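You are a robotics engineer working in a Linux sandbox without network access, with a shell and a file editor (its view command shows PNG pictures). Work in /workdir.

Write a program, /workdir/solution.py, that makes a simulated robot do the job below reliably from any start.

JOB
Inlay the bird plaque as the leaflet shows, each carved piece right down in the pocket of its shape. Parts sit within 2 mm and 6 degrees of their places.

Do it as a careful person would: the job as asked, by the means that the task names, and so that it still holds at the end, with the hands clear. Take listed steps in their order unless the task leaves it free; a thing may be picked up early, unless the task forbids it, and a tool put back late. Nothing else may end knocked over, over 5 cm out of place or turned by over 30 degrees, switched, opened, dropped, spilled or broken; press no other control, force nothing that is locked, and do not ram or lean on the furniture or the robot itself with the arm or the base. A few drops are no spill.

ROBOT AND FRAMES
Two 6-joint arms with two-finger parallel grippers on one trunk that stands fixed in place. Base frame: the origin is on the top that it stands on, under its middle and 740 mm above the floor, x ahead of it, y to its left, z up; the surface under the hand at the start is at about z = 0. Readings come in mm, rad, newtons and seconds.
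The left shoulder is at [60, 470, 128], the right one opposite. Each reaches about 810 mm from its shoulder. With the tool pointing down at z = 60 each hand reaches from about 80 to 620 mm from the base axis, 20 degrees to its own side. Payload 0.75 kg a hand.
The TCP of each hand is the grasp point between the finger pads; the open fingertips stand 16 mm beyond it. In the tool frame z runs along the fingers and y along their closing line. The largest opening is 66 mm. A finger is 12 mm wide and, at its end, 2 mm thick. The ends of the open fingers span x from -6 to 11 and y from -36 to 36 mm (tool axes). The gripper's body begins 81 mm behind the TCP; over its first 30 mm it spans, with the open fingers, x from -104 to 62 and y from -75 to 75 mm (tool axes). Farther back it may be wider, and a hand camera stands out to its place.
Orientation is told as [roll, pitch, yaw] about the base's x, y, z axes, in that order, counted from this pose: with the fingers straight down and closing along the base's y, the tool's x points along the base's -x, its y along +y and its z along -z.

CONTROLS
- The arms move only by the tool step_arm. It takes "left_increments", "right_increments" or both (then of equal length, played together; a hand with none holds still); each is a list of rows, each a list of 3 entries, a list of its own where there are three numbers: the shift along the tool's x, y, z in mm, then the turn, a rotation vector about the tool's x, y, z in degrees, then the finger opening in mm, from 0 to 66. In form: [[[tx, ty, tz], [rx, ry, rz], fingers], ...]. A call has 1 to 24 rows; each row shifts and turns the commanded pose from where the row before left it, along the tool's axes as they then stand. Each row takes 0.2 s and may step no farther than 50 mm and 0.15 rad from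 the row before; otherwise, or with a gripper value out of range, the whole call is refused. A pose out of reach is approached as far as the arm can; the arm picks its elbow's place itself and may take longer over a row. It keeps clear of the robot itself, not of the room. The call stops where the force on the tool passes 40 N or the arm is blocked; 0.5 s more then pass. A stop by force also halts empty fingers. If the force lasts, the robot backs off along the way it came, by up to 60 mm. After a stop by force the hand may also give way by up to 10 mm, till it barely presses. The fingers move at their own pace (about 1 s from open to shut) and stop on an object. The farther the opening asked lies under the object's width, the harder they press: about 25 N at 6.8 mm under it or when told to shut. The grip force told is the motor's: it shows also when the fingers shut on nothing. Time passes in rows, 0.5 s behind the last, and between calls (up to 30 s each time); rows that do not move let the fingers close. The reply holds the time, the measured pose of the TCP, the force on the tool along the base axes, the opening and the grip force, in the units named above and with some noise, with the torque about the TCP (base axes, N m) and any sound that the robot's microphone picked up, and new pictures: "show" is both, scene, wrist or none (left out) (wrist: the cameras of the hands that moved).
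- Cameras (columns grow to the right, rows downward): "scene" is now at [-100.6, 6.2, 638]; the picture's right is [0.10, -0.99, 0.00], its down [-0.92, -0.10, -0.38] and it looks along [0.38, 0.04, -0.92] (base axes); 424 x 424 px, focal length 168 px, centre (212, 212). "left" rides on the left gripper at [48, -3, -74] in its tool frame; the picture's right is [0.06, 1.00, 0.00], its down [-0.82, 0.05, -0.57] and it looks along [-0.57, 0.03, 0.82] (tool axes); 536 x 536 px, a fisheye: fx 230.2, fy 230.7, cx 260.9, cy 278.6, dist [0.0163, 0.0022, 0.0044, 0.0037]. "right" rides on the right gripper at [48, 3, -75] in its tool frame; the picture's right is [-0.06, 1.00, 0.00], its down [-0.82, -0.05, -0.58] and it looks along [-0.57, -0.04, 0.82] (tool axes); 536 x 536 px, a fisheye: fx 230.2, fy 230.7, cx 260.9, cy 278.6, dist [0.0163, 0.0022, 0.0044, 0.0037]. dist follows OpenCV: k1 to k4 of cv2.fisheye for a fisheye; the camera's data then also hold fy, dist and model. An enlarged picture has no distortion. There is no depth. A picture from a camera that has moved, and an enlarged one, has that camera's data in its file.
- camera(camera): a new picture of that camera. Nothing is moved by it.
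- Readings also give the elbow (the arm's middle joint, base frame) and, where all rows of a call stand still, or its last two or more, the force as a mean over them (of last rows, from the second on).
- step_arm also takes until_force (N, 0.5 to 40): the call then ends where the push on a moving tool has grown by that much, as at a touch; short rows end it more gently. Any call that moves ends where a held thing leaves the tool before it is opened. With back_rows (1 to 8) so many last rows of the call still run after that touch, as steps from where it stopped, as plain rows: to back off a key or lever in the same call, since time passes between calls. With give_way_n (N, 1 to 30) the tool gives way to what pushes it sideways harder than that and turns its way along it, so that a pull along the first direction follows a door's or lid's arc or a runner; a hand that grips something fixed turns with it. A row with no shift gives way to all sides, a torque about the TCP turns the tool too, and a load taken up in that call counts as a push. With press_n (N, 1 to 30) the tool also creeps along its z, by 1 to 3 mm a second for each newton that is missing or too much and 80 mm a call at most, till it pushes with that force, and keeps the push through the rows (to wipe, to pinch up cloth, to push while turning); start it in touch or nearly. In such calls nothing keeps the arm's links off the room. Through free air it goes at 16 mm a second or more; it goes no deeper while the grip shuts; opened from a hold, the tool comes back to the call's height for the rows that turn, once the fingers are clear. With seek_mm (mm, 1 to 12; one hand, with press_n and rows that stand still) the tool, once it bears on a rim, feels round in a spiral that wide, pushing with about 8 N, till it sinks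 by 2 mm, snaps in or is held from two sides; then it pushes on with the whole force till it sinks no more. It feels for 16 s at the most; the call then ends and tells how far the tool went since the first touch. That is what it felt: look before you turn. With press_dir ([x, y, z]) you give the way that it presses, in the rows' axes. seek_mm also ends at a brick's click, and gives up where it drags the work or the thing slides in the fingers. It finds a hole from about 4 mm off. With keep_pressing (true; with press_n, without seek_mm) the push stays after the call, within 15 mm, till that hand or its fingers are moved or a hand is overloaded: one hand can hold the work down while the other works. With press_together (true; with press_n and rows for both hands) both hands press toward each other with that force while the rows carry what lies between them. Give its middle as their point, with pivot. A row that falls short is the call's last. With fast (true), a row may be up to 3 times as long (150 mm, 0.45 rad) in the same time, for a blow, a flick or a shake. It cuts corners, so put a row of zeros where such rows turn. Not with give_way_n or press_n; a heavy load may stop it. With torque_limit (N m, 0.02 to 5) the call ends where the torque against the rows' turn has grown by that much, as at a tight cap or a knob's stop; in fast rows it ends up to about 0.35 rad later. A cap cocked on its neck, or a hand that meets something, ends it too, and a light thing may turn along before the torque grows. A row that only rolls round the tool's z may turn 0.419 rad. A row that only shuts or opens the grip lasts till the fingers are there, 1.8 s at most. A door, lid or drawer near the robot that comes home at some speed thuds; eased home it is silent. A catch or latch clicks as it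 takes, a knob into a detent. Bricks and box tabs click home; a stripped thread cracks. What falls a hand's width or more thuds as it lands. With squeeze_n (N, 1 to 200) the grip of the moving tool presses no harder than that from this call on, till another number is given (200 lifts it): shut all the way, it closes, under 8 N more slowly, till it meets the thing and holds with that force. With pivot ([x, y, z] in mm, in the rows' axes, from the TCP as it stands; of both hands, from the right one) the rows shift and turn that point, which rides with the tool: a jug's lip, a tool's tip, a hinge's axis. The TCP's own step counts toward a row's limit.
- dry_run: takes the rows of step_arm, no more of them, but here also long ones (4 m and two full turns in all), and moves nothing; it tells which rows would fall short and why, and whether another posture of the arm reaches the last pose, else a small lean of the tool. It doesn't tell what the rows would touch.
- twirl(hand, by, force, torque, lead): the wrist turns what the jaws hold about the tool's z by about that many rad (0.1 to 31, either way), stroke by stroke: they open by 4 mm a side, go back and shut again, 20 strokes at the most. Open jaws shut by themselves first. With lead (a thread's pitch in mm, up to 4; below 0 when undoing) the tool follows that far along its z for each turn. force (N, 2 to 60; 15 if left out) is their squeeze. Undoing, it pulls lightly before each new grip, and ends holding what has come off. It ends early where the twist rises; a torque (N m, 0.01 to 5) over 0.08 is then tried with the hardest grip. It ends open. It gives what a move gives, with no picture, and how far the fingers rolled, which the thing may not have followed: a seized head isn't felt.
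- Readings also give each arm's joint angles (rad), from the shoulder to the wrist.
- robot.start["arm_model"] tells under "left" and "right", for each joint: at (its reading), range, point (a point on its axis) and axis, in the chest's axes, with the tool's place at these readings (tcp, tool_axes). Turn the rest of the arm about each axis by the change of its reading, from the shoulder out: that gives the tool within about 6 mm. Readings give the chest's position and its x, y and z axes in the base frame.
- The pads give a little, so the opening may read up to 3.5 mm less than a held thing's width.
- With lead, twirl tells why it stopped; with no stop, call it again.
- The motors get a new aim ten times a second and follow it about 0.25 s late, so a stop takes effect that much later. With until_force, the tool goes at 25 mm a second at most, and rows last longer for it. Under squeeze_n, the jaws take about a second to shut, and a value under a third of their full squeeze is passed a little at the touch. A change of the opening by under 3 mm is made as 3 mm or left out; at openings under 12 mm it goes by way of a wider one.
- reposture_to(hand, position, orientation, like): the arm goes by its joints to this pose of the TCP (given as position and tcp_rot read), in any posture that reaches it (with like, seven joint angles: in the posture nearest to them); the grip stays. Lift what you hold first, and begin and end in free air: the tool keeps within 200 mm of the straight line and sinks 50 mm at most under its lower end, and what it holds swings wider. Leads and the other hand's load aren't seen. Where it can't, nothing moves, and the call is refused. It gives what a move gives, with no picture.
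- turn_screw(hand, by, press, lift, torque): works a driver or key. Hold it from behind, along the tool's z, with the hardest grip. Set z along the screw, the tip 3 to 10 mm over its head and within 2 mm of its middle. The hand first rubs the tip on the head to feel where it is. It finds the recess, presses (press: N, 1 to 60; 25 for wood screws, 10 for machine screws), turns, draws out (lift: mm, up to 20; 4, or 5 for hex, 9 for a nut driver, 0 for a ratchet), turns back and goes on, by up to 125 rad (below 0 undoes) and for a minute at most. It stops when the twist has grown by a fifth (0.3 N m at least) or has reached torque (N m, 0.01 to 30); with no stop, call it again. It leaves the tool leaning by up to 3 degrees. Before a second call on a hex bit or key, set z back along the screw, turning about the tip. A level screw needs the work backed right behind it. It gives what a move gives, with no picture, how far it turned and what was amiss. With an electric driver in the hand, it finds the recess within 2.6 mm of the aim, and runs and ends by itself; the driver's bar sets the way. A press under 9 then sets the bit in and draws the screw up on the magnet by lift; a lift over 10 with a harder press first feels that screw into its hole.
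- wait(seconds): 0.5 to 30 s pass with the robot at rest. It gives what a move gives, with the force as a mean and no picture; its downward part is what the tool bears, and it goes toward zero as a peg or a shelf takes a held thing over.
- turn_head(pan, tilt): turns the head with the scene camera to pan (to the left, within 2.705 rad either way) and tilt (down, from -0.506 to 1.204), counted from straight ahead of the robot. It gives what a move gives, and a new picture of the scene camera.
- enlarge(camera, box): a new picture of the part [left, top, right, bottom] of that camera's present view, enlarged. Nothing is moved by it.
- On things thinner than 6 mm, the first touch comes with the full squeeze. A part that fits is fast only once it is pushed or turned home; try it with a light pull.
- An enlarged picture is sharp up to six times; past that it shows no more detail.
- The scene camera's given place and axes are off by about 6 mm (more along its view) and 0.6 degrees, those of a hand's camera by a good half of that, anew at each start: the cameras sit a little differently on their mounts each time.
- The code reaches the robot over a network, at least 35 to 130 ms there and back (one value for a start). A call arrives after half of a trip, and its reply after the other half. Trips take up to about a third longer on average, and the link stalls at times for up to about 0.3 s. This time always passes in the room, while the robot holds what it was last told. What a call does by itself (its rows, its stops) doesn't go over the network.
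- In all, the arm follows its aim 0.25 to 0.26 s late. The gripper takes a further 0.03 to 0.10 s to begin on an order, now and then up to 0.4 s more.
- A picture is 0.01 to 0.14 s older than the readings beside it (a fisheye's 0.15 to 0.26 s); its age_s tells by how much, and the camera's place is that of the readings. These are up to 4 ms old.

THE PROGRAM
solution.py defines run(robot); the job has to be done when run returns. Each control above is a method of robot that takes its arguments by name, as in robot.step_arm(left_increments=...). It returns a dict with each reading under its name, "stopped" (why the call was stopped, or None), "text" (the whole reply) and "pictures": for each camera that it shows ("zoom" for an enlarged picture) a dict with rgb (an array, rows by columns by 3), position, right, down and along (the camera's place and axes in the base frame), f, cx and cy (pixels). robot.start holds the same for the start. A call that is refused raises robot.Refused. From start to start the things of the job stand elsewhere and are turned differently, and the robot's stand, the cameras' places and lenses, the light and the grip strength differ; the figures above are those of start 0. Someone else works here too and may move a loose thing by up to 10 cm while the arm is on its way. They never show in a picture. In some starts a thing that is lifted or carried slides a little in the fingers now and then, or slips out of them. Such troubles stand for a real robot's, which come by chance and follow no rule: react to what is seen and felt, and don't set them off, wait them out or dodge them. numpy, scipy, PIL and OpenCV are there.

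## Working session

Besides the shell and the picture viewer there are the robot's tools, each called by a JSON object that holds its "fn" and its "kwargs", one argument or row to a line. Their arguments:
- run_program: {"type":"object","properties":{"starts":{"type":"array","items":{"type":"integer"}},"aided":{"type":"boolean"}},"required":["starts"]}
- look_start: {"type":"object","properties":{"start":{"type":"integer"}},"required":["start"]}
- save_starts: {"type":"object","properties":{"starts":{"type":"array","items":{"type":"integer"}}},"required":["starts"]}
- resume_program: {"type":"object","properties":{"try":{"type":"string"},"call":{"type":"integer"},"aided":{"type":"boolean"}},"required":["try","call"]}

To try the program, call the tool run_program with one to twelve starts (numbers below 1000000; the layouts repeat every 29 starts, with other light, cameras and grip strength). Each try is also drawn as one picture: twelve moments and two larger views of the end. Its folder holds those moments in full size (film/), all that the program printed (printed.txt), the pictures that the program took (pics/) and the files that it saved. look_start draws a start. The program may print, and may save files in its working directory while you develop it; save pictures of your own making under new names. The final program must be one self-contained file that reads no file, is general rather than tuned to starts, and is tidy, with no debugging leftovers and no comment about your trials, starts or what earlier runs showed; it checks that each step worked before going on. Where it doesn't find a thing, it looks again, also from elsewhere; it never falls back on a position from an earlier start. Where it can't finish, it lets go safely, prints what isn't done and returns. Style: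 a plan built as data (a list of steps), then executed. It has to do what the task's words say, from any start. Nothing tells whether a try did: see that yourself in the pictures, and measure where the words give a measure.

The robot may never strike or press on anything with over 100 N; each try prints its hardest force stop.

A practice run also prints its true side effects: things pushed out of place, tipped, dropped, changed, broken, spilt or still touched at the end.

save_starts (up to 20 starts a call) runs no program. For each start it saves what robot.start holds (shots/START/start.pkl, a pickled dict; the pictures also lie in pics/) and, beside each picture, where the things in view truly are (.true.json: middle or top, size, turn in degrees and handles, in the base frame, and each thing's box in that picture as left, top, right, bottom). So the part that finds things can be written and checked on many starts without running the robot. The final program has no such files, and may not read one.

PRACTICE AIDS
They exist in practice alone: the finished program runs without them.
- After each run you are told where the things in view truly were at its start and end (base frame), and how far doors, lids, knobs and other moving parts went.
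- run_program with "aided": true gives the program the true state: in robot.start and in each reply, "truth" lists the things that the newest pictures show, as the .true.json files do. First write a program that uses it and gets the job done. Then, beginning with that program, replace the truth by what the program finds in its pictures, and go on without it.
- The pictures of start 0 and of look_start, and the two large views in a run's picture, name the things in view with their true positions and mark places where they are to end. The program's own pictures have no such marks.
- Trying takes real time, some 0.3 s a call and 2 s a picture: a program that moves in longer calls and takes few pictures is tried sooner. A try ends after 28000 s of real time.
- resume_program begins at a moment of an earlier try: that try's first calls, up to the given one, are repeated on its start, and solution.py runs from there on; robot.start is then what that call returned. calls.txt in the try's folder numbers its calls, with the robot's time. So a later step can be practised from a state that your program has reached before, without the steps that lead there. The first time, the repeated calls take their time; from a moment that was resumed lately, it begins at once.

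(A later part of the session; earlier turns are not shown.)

```bash
cd /workdir; ls; ls src dev runs; wc -l src/*.py dev/*.py; cat dev/build.sh; cat src/a_geometry.py src/b_shapes.py | cut -c1-220
```

```text
__pycache__
dev
pics
runs
shots
solution.py
src
start0
dev:
a1.py
a2.py
build.sh
c1.py
dbg.py
dev_list.py
e1.py
e2.py
e3.py
e4.py
e5.py
e6.py
e7.py
e8.py
explib.py
f1.py
f2.py
f3.py
lib.py
m1.py
m2.py
m3.py
m3b.py
m4.py
m5.py
m6.py
mont.py
p1.py
pieces.pkl
pockets.pkl
pockets2.pkl
poses23.pkl
v1.py
v2.py
v3.py
vis0.py

runs:
002_start1
004_start0
005_start0
006_start0
007_start23
008_start0
009_start1
010_start13
010_start19
010_start2
010_start22
010_start5
010_start8
011_start10
011_start13
011_start16
011_start19
011_start2
011_start22
011_start5
011_start8
012_start2
012_start5
013_start19
013_start2
013_start5

src:
a_geometry.py
b_shapes.py
c_vision.py
d_arms.py
e_table.py
f_planning.py
g_skills.py
   106 src/a_geometry.py
   226 src/b_shapes.py
   223 src/c_vision.py
   161 src/d_arms.py
   113 src/e_table.py
   132 src/f_planning.py
   150 src/g_skills.py
    16 dev/a1.py
     9 dev/a2.py
    19 dev/c1.py
    39 dev/dbg.py
     9 dev/dev_list.py
    18 dev/e1.py
    11 dev/e2.py
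    30 dev/e3.py
    26 dev/e4.py
    14 dev/e5.py
    39 dev/e6.py
    20 dev/e7.py
    66 dev/e8.py
    57 dev/explib.py
    18 dev/f1.py
     7 dev/f2.py
    54 dev/f3.py
    12 dev/lib.py
     9 dev/m1.py
    31 dev/m2.py
    57 dev/m3.py
    70 dev/m3b.py
    31 dev/m4.py
    90 dev/m5.py
     9 dev/m6.py
    10 dev/mont.py
    22 dev/p1.py
     7 dev/v1.py
    26 dev/v2.py
    33 dev/v3.py
    67 dev/vis0.py
  2037 total
#!/bin/bash
cd /workdir; cat src/[a-y]_*.py "$@" dev/dbg.py > solution.py; python3 -m py_compile solution.py
import functools
import itertools
from dataclasses import dataclass

import cv2
import numpy as np
from numpy.lib.stride_tricks import sliding_window_view
from scipy.ndimage import map_coordinates, maximum_filter, median_filter
from scipy.spatial.transform import Rotation

# ----------------------------------------------------------------------------- geometry
# Lengths are in mm and angles in rad. A pose is a 4 x 4 matrix.

inv = np.linalg.inv
norm = np.linalg.norm
DEG = np.pi / 180


def pose(shift=(0, 0, 0), turn=(0, 0, 0)):
    """The pose with this origin and this rotation vector."""
    matrix = np.eye(4)
    matrix[:3, :3] = cv2.Rodrigues(np.array(turn, float))[0]
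    matrix[:3, 3] = shift
    return matrix


def flat_pose(x, y, z, yaw):
    return pose((x, y, z), (0, 0, yaw))


def turn_of(matrix):
    return Rotation.from_matrix(matrix[:3, :3]).as_rotvec()


def yaw_of(matrix):
    return np.arctan2(matrix[1, 0] - matrix[0, 1], matrix[0, 0] + matrix[1, 1])


def tilt_of(matrix):
    return np.arccos(np.clip(matrix[2, 2], -1, 1))


def carry(matrix, points):
    return np.asarray(points, float) @ matrix[:3, :3].T + matrix[:3, 3]


def raised(matrix, height):
    return pose((0, 0, height)) @ matrix


def between(start, end, share):
    return pose(share * (end[:3, 3] - start[:3, 3])) @ start @ pose(turn=share * turn_of(inv(start) @ end))


def apart(first, second, radius=30):
    """How far a thing of this radius moves from one pose to the other."""
    return np.hypot(norm(first[:3, 3] - second[:3, 3]), radius * norm(turn_of(inv(first) @ second)))


def wrap(angle):
    return (angle + np.pi) % (2 * np.pi) - np.pi


def unit(vectors):
    return vectors / (norm(vectors, axis=-1, keepdims=True) + 1e-12)


def at_height(points, z):
    return np.column_stack([points, np.broadcast_to(z, len(points))])


def inward_normals(polygon):
    sides = unit(np.roll(polygon, -1, 0) - polygon)
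    return np.column_stack([-sides[:, 1], sides[:, 0]])


def inset(polygon, margin):
    """An anticlockwise polygon with every side moved inward by the margin."""
    after = inward_normals(polygon)
    before = np.roll(after, 1, 0)
    return polygon + margin * (after + before) / (1 + (after * before).sum(1))[:, None]


def depth_inside(polygon, points):
    """How far each point lies inside the polygon (below zero: outside)."""
    sides = np.roll(polygon, -1, 0) - polygon
    offsets = points[:, None, :2] - polygon
    share = np.clip((offsets * sides).sum(2) / (sides ** 2).sum(1), 0, 1)
    distance = norm(offsets - share[..., None] * sides, axis=2).min(1)
    spans = (offsets[..., 1] >= 0) != (offsets[..., 1] >= sides[:, 1])
    left = (sides[:, 0] * offsets[..., 1] - sides[:, 1] * offsets[..., 0] > 0) == (sides[:, 1] > 0)
    return np.where((spans & left).sum(1) % 2 == 1, distance, -distance)


def along_sides(polygon, spacing, trim=0.6):
    """Points spread along a polygon's sides, clear of the corners, and the side of each."""
    points, sides = [], []
    for index, (start, end) in enumerate(zip(polygon, np.roll(polygon, -1, 0))):
        length = norm(end - start)
        count = max(1, round((length - 2 * trim) / spacing))
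        reach = trim + (np.arange(count) + 0.5) / count * (length - 2 * trim)
        points.append(start + np.outer(reach / length, end - start))
        sides += [index] * count
    return np.vstack(points), np.array(sides)


# ----------------------------------------------------------------------------- the kit's shapes

CLEARANCE = 0.6
POCKET_DEPTH = 5.55

POCKET_OUTLINES = {
    "body": [(-29.91, 32.56), (-23.19, 24.62), (-24.96, 4.55), (-22.78, -8.27), (-15.54, -24.96),
             (-7.17, -32.78), (1.62, -38.42), (18.37, -36.09), (25.83, -38.03), (29.59, -43.67),
             (27.95, -12.65), (24.56, -1.67), (10.12, 19.76), (6.55, 36.72), (3.30, 41.85),
             (-3.26, 44.53), (-11.53, 43.39), (-19.03, 37.58)],
    "wing": [(-2.61, 27.35), (-6.94, 27.29), (-14.54, 21.44), (-15.74, 9.47), (-13.25, -1.26),
             (-2.60, -24.38), (10.17, -23.07), (16.24, -23.71), (15.23, -4.66), (12.14, 5.04)],
    "tail": [(-13.76, 15.93), (-6.39, -12.77), (4.96, -14.59), (16.39, -14.59), (1.80, 15.93)],
    "branch": [(-28.62, 11.67), (-31.91, 3.56), (-29.68, -3.23), (6.98, -9.38), (32.12, -8.80),
               (35.71, 0.50), (8.43, 6.46)],
    "long leaf": [(29.30, -0.27), (15.20, 7.68), (-0.13, 11.14), (-16.14, 7.55), (-27.42, -0.27),
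                  (-16.50, -7.90), (-2.22, -10.84), (12.65, -8.30)],
    "short leaf": [(20.10, 0.71), (8.87, 10.41), (-3.28, 12.79), (-13.69, 7.91), (-19.09, 0.71),
                   (-12.10, -8.81), (0.07, -13.28), (12.45, -8.50)],
    "berry": [(9.61 * np.cos(k * np.pi / 8), 9.61 * np.sin(k * np.pi / 8)) for k in range(16)],
}
HEIGHTS = {"body": 19.4, "wing": 16.9, "tail": 17.7, "branch": 16.3,
           "long leaf": 17.0, "short leaf": 17.05, "berry": 17.1}
# Colours against the table's wood, as logarithms of red over green, blue over green, and green.
RED, WALNUT = (0.52, 0.15, -0.72), (0.2, 0.1, -0.6)
TINTS = {"body": (-0.07, 0.14, 0.19), "wing": RED, "tail": RED, "berry": RED, "branch": (0.24, -0.09, -0.41),
         "long leaf": (-0.35, -0.28, -0.25), "short leaf": (0.0, -0.45, 0.06)}
PLAQUE_HALF, PLAQUE_HEIGHT = 105.0, 24.0
TRAY_FLOOR = 6.3

# name: (kind of piece, x, y, yaw in degrees), from the plaque's middle, the bird's head toward +y
POCKETS = {
    "body": ("body", -7.53, 13.47, 0.0),
    "wing": ("wing", 0.37, 4.77, 0.0),
    "tail": ("tail", 22.78, -48.04, 0.0),
    "branch": ("branch", -36.39, -39.39, 0.0),
    "left long leaf": ("long leaf", -67.19, 17.79, 102.94),
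    "upper long leaf": ("long leaf", 62.34, 61.27, 52.90),
    "lower long leaf": ("long leaf", 69.23, -42.20, -52.17),
    "upper short leaf": ("short leaf", -66.10, 72.52, 126.59),
    "right short leaf": ("short leaf", 68.55, 7.86, 11.61),
    "lower short leaf": ("short leaf", -66.57, -74.13, -143.31),
    "upper berry": ("berry", 19.97, 77.91, 0.0),
    "lower berry": ("berry", -12.01, -77.99, 0.0),
}


def kind_of(pocket):
    return POCKETS[pocket][0]


def seat(pocket):
    """The pose of the seated piece in the plaque's frame; the wing's pocket is in the body."""
    _, x, y, yaw = POCKETS[pocket]
    z = PLAQUE_HEIGHT - POCKET_DEPTH
    if pocket == "wing":
        z += HEIGHTS["body"] - POCKET_DEPTH
    return flat_pose(x, y, z, yaw * DEG)


def pocket_outline(pocket):
    return carry(seat(pocket), at_height(np.array(POCKET_OUTLINES[kind_of(pocket)]), 0))[:, :2]


@dataclass
class Edges:
    """Points on a model's edges, with the edges' directions.

    polarity is 1 where the picture is brighter to the left of the direction, -1 where it is
    brighter to the right, and 0 where either may be.
    """
    points: np.ndarray
    directions: np.ndarray
    polarity: np.ndarray

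    @staticmethod
    def around(polygon, z, spacing, polarity=0):
        points, sides = along_sides(polygon, spacing)
        directions = unit(np.roll(polygon, -1, 0) - polygon)[sides]
        return Edges(at_height(points, z), at_height(directions, 0), np.full(len(points), polarity))

    @staticmethod
    def join(parts):
        return Edges(*(np.concatenate(column) for column in
                       zip(*((e.points, e.directions, e.polarity) for e in parts))))

    def __getitem__(self, keep):
        return Edges(self.points[keep], self.directions[keep], self.polarity[keep])

    def __len__(self):
        return len(self.points)

    def moved(self, matrix):
        return Edges(carry(matrix, self.points), self.directions @ matrix[:3, :3].T, self.polarity)

    def facing(self, eye):
        """Above zero where the eye is on the outer side of an outline's edge."""
        sight = unit(eye - self.points)
        return sight[:, 0] * self.directions[:, 1] - sight[:, 1] * self.directions[:, 0]


def sight_at(points, eye, z):
    """Where the lines from the eye through the points cross the height z."""
    return points + (eye - points) * ((z - points[:, 2]) / (eye[2] - points[:, 2]))[:, None]


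class Piece:
    """A carved piece: an upright prism whose frame lies in the middle of its underside."""

    def __init__(self, kind):
        self.kind = kind
        self.height = HEIGHTS[kind]
        self.outline = inset(np.array(POCKET_OUTLINES[kind]), CLEARANCE)
        self.radius = norm(self.outline, axis=1).max()
        self.middle = np.array([0, 0, self.height / 2])
        self.corners = np.vstack([at_height(self.outline, z) for z in (0, self.height)])
        spacing = 1.5 if kind == "body" else 1.0
        self.top = Edges.around(self.outline, self.height, spacing)
        self.foot = Edges.around(self.outline, 0, spacing)
        self.marks = self.top[:0]
        if kind == "body":
            wing = pocket_outline("wing") - seat("body")[:2, 3]
            self.marks = Edges.around(wing, self.height, spacing)

    def edges(self, eye):
        """The edges that show from the eye, which is given in the piece's frame."""
        top_facing = self.top.facing(eye)
        parts = [self.top[(top_facing < 0) | (top_facing > 0.08)], self.marks]
        walls = [self.foot[self.foot.facing(eye) > 0.08]]
        facing = -(inward_normals(self.outline) * unit(eye - self.corners[:len(self.outline)])[:, :2]).sum(1)
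        heights = np.arange(1.5, self.height - 1, 1.5)
        for corner, this, last in zip(self.outline, facing, np.roll(facing, 1)):
            if this * last < 0 and max(this, last) > 0.05:
                points = at_height(np.tile(corner, (len(heights), 1)), heights)
                walls.append(Edges(points, np.tile([0.0, 0, 1], (len(heights), 1)), np.zeros(len(heights))))
        walls = Edges.join(walls)
        parts.append(walls[depth_inside(self.outline, sight_at(walls.points, eye, self.height)) < -0.3])
        return Edges.join(parts)

    def hides(self, points, eye, margin=1.0):
        """Which points lie behind or within the piece as seen from the eye (all in its frame)."""
        hidden = np.zeros(len(points), bool)
        near = norm(np.cross(points - self.middle, unit(eye - points)), axis=1) < self.radius + 12 + margin
        for z in np.linspace(0, self.height, 5):
            test = near & (points[:, 2] < z + 1)
            hidden[test] |= depth_inside(self.outline, sight_at(points[test], eye, z)) > -margin
        return hidden


PIECES = {kind: Piece(kind) for kind in POCKET_OUTLINES}


class Plaque:
    """The dark plaque with its pale pocket floors; its frame lies in the middle of its underside."""

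    outline = PLAQUE_HALF * np.array([(-1, -1), (1, -1), (1, 1), (-1, 1)], float)
    middle = np.array([0, 0, PLAQUE_HEIGHT])
    height = PLAQUE_HEIGHT
    radius = 150.0

    def __init__(self):
        self.filled = {}
        self.top = Edges.around(self.outline, PLAQUE_HEIGHT, 4.0, -1)
        self.foot = Edges.around(self.outline, 0, 4.0, -1)
        self.outlines = {name: pocket_outline(name) for name in POCKETS if name != "wing"}
        self.rims = {name: Edges.around(outline, PLAQUE_HEIGHT, 2.0, 1)
                     for name, outline in self.outlines.items()}

    def edges(self, eye):
        """The border and the rims of the pale floors, where no inlaid piece hides them."""
        floor = PLAQUE_HEIGHT - POCKET_DEPTH
        parts = [self.top[self.top.facing(eye) < 0], self.foot[self.foot.facing(eye) > 0]]
        for name, rim in self.rims.items():
            if name not in self.filled:
                near = rim[rim.facing(eye) >= 0]
                far = rim[rim.facing(eye) < 0].moved(pose((0, 0, -POCKET_DEPTH)))
                parts.append(near[depth_inside(self.outlines[name], sight_at(near.points, eye, floor)) > 0.3])
                parts.append(far[depth_inside(self.outlines[name], sight_at(far.points, eye, PLAQUE_HEIGHT)) > 0.5])
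        edges = Edges.join(parts)
        for name, frame in self.filled.items():
            into = inv(frame)
            edges = edges[~PIECES[kind_of(name)].hides(carry(into, edges.points), carry(into, eye), 2.0)]
        return edges



class Tray:
    """A shallow wooden tray, known by its rim."""

    outline = np.array([(-145, -130), (145, -130), (145, 130), (-145, 130)], float)
    height = 15.0
    radius = 195.0
    middle = np.array([0, 0, height])
    rim = Edges.around(inset(outline, 2.5), height - 3, 6.0)

    def edges(self, eye):
        return self.rim


class Fingers:
    """The fingertips as the hand's camera sees them, in the tool's frame."""

    TIP = np.array([3.4, 0.0, 16.6])
    PROFILE = np.array([(14.7, 10.3, -10), (8.45, 1.9, 16.6), (8.45, 0.3, 16.6), (-1.6, 0.3, 16.6), (-9.4, 0.3, -30)])
    middle = TIP

    def __init__(self, opening):
        self.opening = opening
        self.profiles = {side: (self.PROFILE + (0, opening / 2, 0)) * (1, side, 1) for side in (1, -1)}

    def edges(self, eye):
        return Edges.join([Edges(np.linspace(start, end, count + 2)[1:-1], np.tile(unit(end - start), (count, 1)),
                                 np.full(count, -side))
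                           for side, profile in self.profiles.items()
                           for start, end, count in zip(profile, profile[1:], (20, 2, 10, 24))])

    def hides(self, points, eye, margin=1.0):
        hidden = np.zeros(len(points), bool)
        for side, profile in self.profiles.items():
            behind = points[:, 1] * side > self.opening / 2 + 0.5
            for first in (0, 2, 3):
                normal = side * unit(np.cross(profile[first] - eye, profile[first + 1] - eye))
                behind &= unit(points - eye) @ normal < margin / norm(self.TIP - eye)
            hidden |= behind
        return hidden
```

```bash
cd /workdir; cat src/c_vision.py src/d_arms.py
```

```text
# ----------------------------------------------------------------------------- seeing

class View:
    """A picture with its camera: a pinhole, or a fisheye when it has distortion terms."""

    def __init__(self, picture):
        self.rgb = picture["rgb"]
        self.size = self.rgb.shape[0]
        left, _, right = np.linalg.svd(np.column_stack([picture[k] for k in ("right", "down", "along")]))
        self.pose = pose(picture["position"])
        self.pose[:3, :3] = left @ right
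        self.focal = np.array([picture["f"], picture.get("fy", picture["f"])], float)
        self.centre = np.array([picture["cx"], picture["cy"]]) - 0.5
        self.dist = picture.get("dist")

    def _stretch(self, angle):
        return 1 + angle ** 2 * np.polyval(self.dist[::-1], angle ** 2)

    def project(self, points):
        """Pixels of points given in the camera's frame."""
        if self.dist is None:
            return points[..., :2] / np.maximum(points[..., 2:], 1e-3) * self.focal + self.centre
        spread = np.hypot(points[..., 0], points[..., 1]) + 1e-9
        angle = np.arctan2(spread, points[..., 2])
        return points[..., :2] * (angle * self._stretch(angle) / spread)[..., None] * self.focal + self.centre

    def normals(self, edges):
        """Unit steps in the picture to the left of the edges."""
        tangents = unit(self.project(edges.points + 0.05 * edges.directions) - self.project(edges.points))
        return tangents[:, ::-1] * (1, -1)

    def box(self, point, half):
        """The square of pixels that takes in this many mm round a point in the camera's frame."""
        depth = point[2] if self.dist is None else norm(point)
        reach = int(np.clip(half * self.focal[0] / depth, self.size / 12 + 1, self.size / 3))
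        column, row = np.clip(self.project(point), reach, self.size - reach).astype(int).tolist()
        return [column - reach, row - reach, column + reach, row + reach]

    def shows(self, pixels, margin=3):
        inside = ((pixels > margin) & (pixels < self.size - 1 - margin)).all(-1)
        if self.dist is not None:
            inside &= norm(pixels - self.centre, axis=-1) < 0.49 * self.size - margin
        return inside

    def smooth(self):
        return cv2.GaussianBlur(self.rgb.astype(np.float32), (0, 0), 0.6 if self.dist is not None else 0.9)

    def sample(self, pixels):
        return np.stack([map_coordinates(self.smooth[..., k], [pixels[..., 1], pixels[..., 0]],
                                         order=1, mode="nearest") for k in range(3)], -1)


@dataclass
class Fit:
    """A model's pose in the camera's frame, and how well the picture bears it out."""
    pose: np.ndarray
    support: float
    count: int
    spread: np.ndarray


def measure_edges(view, edges, reach):
    """Looks across each edge (camera frame) for a step in the picture, up to reach pixels away.

    Gives the edges that are in view, their normals in the picture, the pixels of the best steps
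    and the weight that each step deserves.
    """
    pixels = view.project(edges.points)
    keep = view.shows(pixels) & (edges.points[:, 2] > 5)
    edges, pixels = edges[keep], pixels[keep]
    normals = view.normals(edges)
    tangents = normals[:, ::-1] * (-1, 1)
    step = 0.5 if reach < 8 else 1.0
    offsets = np.arange(-reach - step, reach + 1.5 * step, step)
    lines = pixels[:, None] + offsets[:, None] * normals[:, None]
    colours = sum(view.sample(lines + side * tangents[:, None]) for side in (-1, 0, 1)) / 3
    slope = np.gradient(colours, step, axis=1)
    signed = 1.7 * slope[..., 1] * edges.polarity[:, None]
    strength = np.where(edges.polarity[:, None] == 0, norm(slope, axis=2), signed)
    before, here, after = strength[:, :-2], strength[:, 1:-1], strength[:, 2:]
    contrast = here / (colours[:, 1:-1].mean(2) + 25)
    merit = np.where((here >= before) & (here > after), np.sqrt(np.maximum(contrast, 0)), 0)
    best = (merit * np.exp(-0.7 * (offsets[1:-1] / reach) ** 2)).argmax(1)
    before, here, after, merit = (a[np.arange(len(best)), best] for a in (before, here, after, merit))
    shift = offsets[1:-1][best] + step * 0.5 * (before - after) / np.minimum(before - 2 * here + after, -1e-6)
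    weights = np.clip((merit ** 2 - 0.015) / 0.035, 0, 1)
    return edges, normals, pixels + np.clip(shift, -reach - 1, reach + 1)[:, None] * normals, weights


def fit_edges(view, model, start, reaches, trust, hidden=None):
    """Moves a model from its start pose (camera frame) until its edges lie on those in the view.

    reaches: how far to search in each round, in mm at the model.
    trust: how far the start may be off, in shift and in turn, or for each of the model's six axes.
    hidden: tells which points (camera frame) something else covers.
    """
    trust = np.repeat(trust, 6 // len(trust))
    stiffness = np.diag(1 / np.square(trust))
    noise = 0.25 if view.dist is not None else 0.45
    centre = pose(model.middle)
    current = start @ centre
    for reach in reaches:
        frame = current @ inv(centre)
        edges = model.edges(inv(frame)[:3, 3]).moved(frame)
        if hidden is not None:
            edges = edges[~hidden(edges.points)]
        pixels = max(reach * view.focal[0] / norm(current[:3, 3]), 2.0)
        edges, normals, targets, weights = measure_edges(view, edges, pixels)
        if len(edges) < 12:
            return Fit(frame, 0.0, 0, trust)
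        points = carry(inv(current), edges.points)
        for softness in (0.6, 0.4, 0.25, 0.2):
            placed = carry(current, points)
            here = view.project(placed)
            errors = ((here - targets) * normals).sum(1)
            slide = np.column_stack([((view.project(placed + 0.01 * axis) - here) * normals).sum(1) / 0.01
                                     for axis in current[:3, :3].T])
            jacobian = np.hstack([slide, np.cross(points, slide)])
            scale = max(softness * pixels, 1.5 * noise)
            weight = weights / (1 + (errors / scale) ** 2) ** 2 / (3 * scale ** 2)
            away = inv(start @ centre) @ current
            hessian = stiffness + jacobian.T @ (jacobian * weight[:, None])
            gradient = stiffness @ np.concatenate([away[:3, 3], turn_of(away)]) + jacobian.T @ (weight * errors)
            change = -np.linalg.solve(hessian, gradient)
            current = current @ pose(change[:3], change[3:])
    agreeing = int(((np.abs(errors) < 2.5 * noise) & (weights > 0.15)).sum())
    return Fit(current @ inv(centre), agreeing / len(errors), agreeing, np.sqrt(np.diag(inv(hessian))))


class Overhead:
    """A square of a level plane as a view shows it, redrawn as seen from straight above."""

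    def __init__(self, view, centre, half, cell, hidden=None):
        self.eye, self.cell = view.pose[:3, 3], cell
        count = 2 * int(half / cell) + 1
        self.corner = np.array(centre, float) - cell * (count // 2) * np.array([1, 1, 0])
        cells = np.stack(np.meshgrid(np.arange(count), np.arange(count)), -1).reshape(-1, 2)
        points = carry(inv(view.pose), self.place(cells))
        pixels = view.project(points)
        seen = view.shows(pixels) & (points[:, 2] > 0)
        if hidden is not None:
            seen &= ~hidden(points)
        self.seen = seen.reshape(count, count)
        blur = 0.4 * cell * view.focal[0] / norm(self.eye - centre)
        picture = cv2.GaussianBlur(view.rgb.astype(np.float32), (0, 0), max(blur, 0.3))
        self.shade = np.log(5 + cv2.remap(picture, pixels.reshape(count, count, 2).astype(np.float32), None,
                                          cv2.INTER_LINEAR))

    def place(self, cells):
        return self.corner + at_height(np.atleast_2d(cells) * self.cell, 0)

    def ridges(self):
        """For each of eight directions, how clear an edge runs that way at each cell."""
        along_x, along_y = (cv2.Sobel(self.shade, -1, *order) / 8 for order in ((1, 0), (0, 1)))
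        inner = cv2.erode(self.seen.astype(np.uint8), np.ones((3, 3), np.uint8))
        maps = []
        for angle in np.arange(8) * np.pi / 8:
            across = norm(along_y * np.cos(angle) - along_x * np.sin(angle), axis=2)
            along = norm(along_x * np.cos(angle) + along_y * np.sin(angle), axis=2)
            clear = np.maximum(across - along, 0) * inner
            maps.append(cv2.GaussianBlur((clear / (clear + 0.04)).astype(np.float32), (0, 0), 0.9))
        return np.array(maps)

    def spots(self, tint, radius, count):
        """Middles of the likeliest patches of this colour, on wood or on walnut."""
        if not self.seen.any():
            return []
        colour = self.shade - self.shade[..., 1:2] * np.float32([1, 0, 1])
        colour = np.where(self.seen[..., None], colour, np.median(colour[self.seen], 0))[..., [0, 2, 1]]
        coarse = max(1, round(8 / self.cell))
        ground = median_filter(colour[::coarse, ::coarse], (15, 15, 1), mode="reflect")
        contrast = colour - cv2.resize(ground, colour.shape[:2])
        likeness = np.maximum(resemblance(contrast, tint), 0.8 * resemblance(contrast, np.subtract(tint, WALNUT)))
        likeness = cv2.GaussianBlur(likeness.astype(np.float32), (0, 0), 0.4 * radius / self.cell)
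        peaks = np.argwhere((likeness == maximum_filter(likeness, int(radius / self.cell) | 1)) & (likeness > 0.08))
        peaks = peaks[np.argsort(-likeness[tuple(peaks.T)])[:count]]
        return list(self.place(peaks[:, ::-1])) if len(peaks) else []

    def match(self, model, centre, span, yaws, scales=(1,)):
        """The model's best upright pose at each yaw near the centre, best first, as (score, pose)."""
        reach = int(span / self.cell)
        pad = reach + int(1.5 * model.radius / self.cell) + 20
        windows = sliding_window_view(np.pad(self.ridges, ((0, 0), (pad, pad), (pad, pad))),
                                      (2 * reach + 1, 2 * reach + 1), (1, 2))
        middle = np.round((centre[:2] - self.corner[:2]) / self.cell)
        top = self.place(middle)[0]
        results = []
        for yaw in yaws:
            frame = flat_pose(*top[:2], top[2] - model.height, yaw)
            edges = model.edges(carry(inv(frame), self.eye)).moved(frame)
            edges = edges[::max(1, len(edges) // 150)]
            flat = sight_at(edges.points, self.eye, top[2]) - top
            heading = sight_at(edges.points + edges.directions, self.eye, top[2]) - top - flat
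            way = np.round(np.arctan2(heading[:, 1], heading[:, 0]) * 8 / np.pi).astype(int) % 8
            best = (-1,)
            for scale in scales:
                cells = np.round(middle + scale * flat[:, :2] / self.cell).astype(int) + pad - reach
                cells = np.clip(cells, 0, windows.shape[1] - 1)
                scores = windows[way, cells[:, 1], cells[:, 0]].mean(0)
                if scores.max() > best[0]:
                    shift = np.array(np.unravel_index(scores.argmax(), scores.shape))[::-1] - reach
                    best = scores.max(), self.eye + (self.place(middle + shift)[0] - self.eye) / scale
            results.append((best[0], flat_pose(*best[1][:2], best[1][2] - model.height, yaw)))
        return sorted(results, key=lambda result: -result[0])


def resemblance(contrast, tint):
    """From 0 to 1: how well colour contrasts agree with the one expected. Brightness counts least."""
    weights = np.array([1, 1, 0.4])
    tint = np.asarray(tint) * weights
    return np.exp(-(norm(contrast * weights - tint, axis=-1) / (0.5 * norm(tint) + 0.02)) ** 2)


def distinct(matches, count):
    """The poses of the best matches whose yaws differ clearly."""
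    kept = []
    for score, frame in matches:
        if score > 0.75 * matches[0][0] and all(abs(wrap(yaw_of(frame) - yaw_of(k))) > 25 * DEG for k in kept):
            kept.append(frame)
    return kept[:count]

# ----------------------------------------------------------------------------- the arms

SIDES = {"left": 1, "right": -1}
TOOL_DOWN = pose(turn=(0, np.pi, 0))
SHOULDER = np.array([60.0, 470.0, 128.0])
UPPER_ARM, FOREARM, WRIST = 305.94, 300.0, 200.0
WIDEST = 66.0
# How far each joint's aim has to lead, at the least, before friction lets the joint follow.
SLACK = np.array([0.0035, 0.010, 0.008, 0.002, 0.0025, 0.005])


def shoulder_of(side):
    return SHOULDER * (1, SIDES[side], 1)


def joints_of(side, tool):
    """Heading, lean of the upper arm, bend of the elbow, and the wrist's roll, pitch and twist."""
    wrist = tool[:3, 3] - WRIST * tool[:3, 2] - shoulder_of(side)
    span = min(norm(wrist), UPPER_ARM + FOREARM)
    heading = np.arctan2(wrist[1], wrist[0])
    rise = np.arctan2(norm(wrist[:2]), wrist[2])
    upper = rise - np.arccos(np.clip((UPPER_ARM ** 2 + span ** 2 - FOREARM ** 2) / (2 * UPPER_ARM * span), -1, 1))
    fore = rise + np.arccos(np.clip((FOREARM ** 2 + span ** 2 - UPPER_ARM ** 2) / (2 * FOREARM * span), -1, 1))
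    hand = (pose(turn=(0, -fore, 0)) @ pose(turn=(0, 0, -heading)) @ tool)[:3, :3]
    return np.array([heading, upper, fore - upper, np.arctan2(hand[1, 2], hand[0, 2]),
                     np.arccos(np.clip(hand[2, 2], -1, 1)), np.arctan2(hand[2, 1], -hand[2, 0])])


def tool_of(side, joints):
    heading, upper, bend, roll, pitch, twist = joints
    return (pose(shoulder_of(side), (0, 0, heading)) @ pose(turn=(0, upper, 0))
            @ pose((0, 0, UPPER_ARM), (0, bend, 0)) @ pose((0, 0, FOREARM), (0, 0, roll))
            @ pose(turn=(0, pitch, 0)) @ pose((0, 0, WRIST), (0, 0, twist)))


def glide(start, end, stride):
    """Poses along a straight line, the start left out, that are small enough steps for a row."""
    turn = turn_of(inv(start) @ end)
    count = max(1, int(np.ceil(max(norm(end[:3, 3] - start[:3, 3]) / stride, norm(turn) / 0.12))))
    return [between(start, end, step / count) for step in range(1, count + 1)]


def swing(side, start, end, stride):
    """Poses from start to end that follow the joints, while the height changes evenly."""
    first, last = joints_of(side, start), joints_of(side, end)
    poses = [start]
    for share in np.linspace(0, 1, 13)[1:]:
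        tool = tool_of(side, first + share * (last - first))
        tool[2, 3] = start[2, 3] + share * (end[2, 3] - start[2, 3])
        poses.append(tool)
    lengths = np.cumsum([0] + [max(norm(a[:3, 3] - b[:3, 3]) / stride, norm(turn_of(inv(a) @ b)) / 0.12)
                               for a, b in zip(poses, poses[1:])])
    count = max(1, int(np.ceil(lengths[-1])))
    path = []
    for place in np.interp(np.arange(1, count + 1) / count * lengths[-1], lengths, np.arange(13)):
        index = min(int(place), 11)
        path.append(between(poses[index], poses[index + 1], place - index))
    return path


class Hand:
    """One arm: what it was last told, what it reads, and its camera."""

    def __init__(self, robot, side):
        self.robot, self.side = robot, side
        self.note(robot.start)
        self.aim = self.tool
        self.opening = WIDEST
        self.lens = View(robot.start["pictures"][side])
        self.camera = self.told_camera = inv(self.tool) @ self.lens.pose
        self.lead = np.zeros(6)
        self.held = None

    def note(self, reply):
        self.reply = reply
        self.tool = pose(reply[self.side + "_position"])
        self.tool[:3, :3] = (Rotation.from_euler("xyz", reply[self.side + "_tcp_rot"]).as_matrix()
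                             @ TOOL_DOWN[:3, :3])
        self.width = reply[self.side + "_gripper_width"]

    def play(self, aims, opening=None, **options):
        """Leads the tool through these poses, one to a row. Tells whether nothing stopped it."""
        if opening is not None:
            self.opening = float(np.clip(opening, 0, WIDEST))
        before = joints_of(self.side, self.tool)
        lead = joints_of(self.side, self.aim) - before - self.lead
        for first in range(0, len(aims), 24):
            rows = []
            for aim in aims[first:first + 24]:
                step = inv(self.aim) @ aim
                rows.append([step[:3, 3].tolist(), (turn_of(step) / DEG).tolist(), self.opening])
                self.aim = aim
            self.note(self.robot.step_arm(**{self.side + "_increments": rows}, **options))
            if self.reply["stopped"] or norm(self.aim[:3, 3] - self.tool[:3, 3]) > 35:
                print("STOP", self.side, self.reply["stopped"], np.round((self.aim - self.tool)[:3, 3])) #dbg
                self.aim, self.lead = self.tool, np.zeros(6)
                return False
        after = joints_of(self.side, self.tool)
        self.lead = np.clip(joints_of(self.side, self.aim) - after - lead, -SLACK, SLACK)
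        return True

    def travel(self, goal, height, opening=None):
        """Rises to the height, swings over the goal and comes down to it."""
        up, over = (raised(tool, max(0, height - tool[2, 3])) for tool in (self.aim, goal))
        path = glide(self.aim, up, 20) + swing(self.side, up, over, 35) + glide(over, goal, 20)
        return self.play(path + [goal], opening)

    def nudge(self, goal, opening=None, gain=0.85, **options):
        """One correction of the reading toward the goal, with each joint's slack taken up."""
        need = joints_of(self.side, goal) - joints_of(self.side, self.tool)
        slack = (np.sign(need) * SLACK - self.lead) * np.clip(np.abs(need) / 0.001 - 0.5, 0, 1)
        aim = tool_of(self.side, joints_of(self.side, self.aim) + gain * need + slack)
        done = self.play(glide(self.aim, aim, 8) + [aim], opening, **options)
        print("   nudge", np.round((self.tool - goal)[:3, 3], 1), np.round(turn_of(self.tool @ inv(goal)) / DEG, 1), "need", np.round(need * 1000).astype(int), "left", np.round(1000 * (joints_of(self.side, goal) - joints_of(self.side, self.tool))).astype(int), "lead", np.round(1000 * (joints_of(self.side, self.aim) - joints_of(self.side, self.tool))).astype(int), self.reply[self.side + "_contact_force"]) #dbg
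        return done

    def settle(self, goal, tolerance, tries=5, opening=None):
        """Brings the reading to the goal. Tells whether nothing stopped the arm."""
        for _ in range(tries):
            if not self.nudge(goal, opening):
                return False
            if apart(self.tool, goal) < tolerance:
                break
        return True

    def look(self, point=None, half=None):
        """A picture from this hand: the whole of it, or a square round a point in the base frame.

        The view's pose is the camera's as the fingertips have shown it to sit on the hand.
        """
        if point is None:
            picture = self.robot.camera(camera=self.side)["pictures"][self.side]
        else:
            box = self.lens.box(carry(inv(self.tool @ self.camera), point), half)
            picture = self.robot.enlarge(camera=self.side, box=box)["pictures"]["zoom"]
        view = View(picture)
        self.tool = view.pose @ inv(self.told_camera)
        view.pose = self.tool @ self.camera
        return view

    def covers(self, points):
        """Which points (camera frame) lie behind the fingers."""
        return Fingers(self.width).hides(carry(self.camera, points), self.camera[:3, 3])

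    def calibrate(self):
        """Finds how the camera sits on the hand from where it sees the fingertips."""
        fingers = Fingers(self.width)
        view = self.look(carry(self.tool, (3, 0, 10)), 50)
        edges = fingers.edges(None).moved(inv(self.told_camera))
        outward = 4 * view.normals(edges) * edges.polarity[:, None]
        shifts = np.array(list(itertools.product(range(-9, 10), range(-9, 10), np.arange(-15, 16, 2.5))))
        pixels = np.round(view.project(edges.points + shifts[:, None])[None] + [[outward], [-outward]]).astype(int)
        pixels = np.clip(pixels, 0, view.size - 1)
        beside, within = np.log(view.smooth[..., 0] + 10)[pixels[..., 1], pixels[..., 0]]
        best = shifts[np.clip(beside - within, 0, 0.4).mean(1).argmax()]
        fit = fit_edges(view, fingers, pose(best) @ inv(self.told_camera), (2, 1, 0.6), (3, 0.004))
        print("calibrate", self.side, round(fit.support, 2), np.round((inv(fit.pose) - self.told_camera)[:3, 3], 1)) #dbg
        if fit.support > 0.6:
            self.camera = inv(fit.pose)
        return fit.support > 0.6
```

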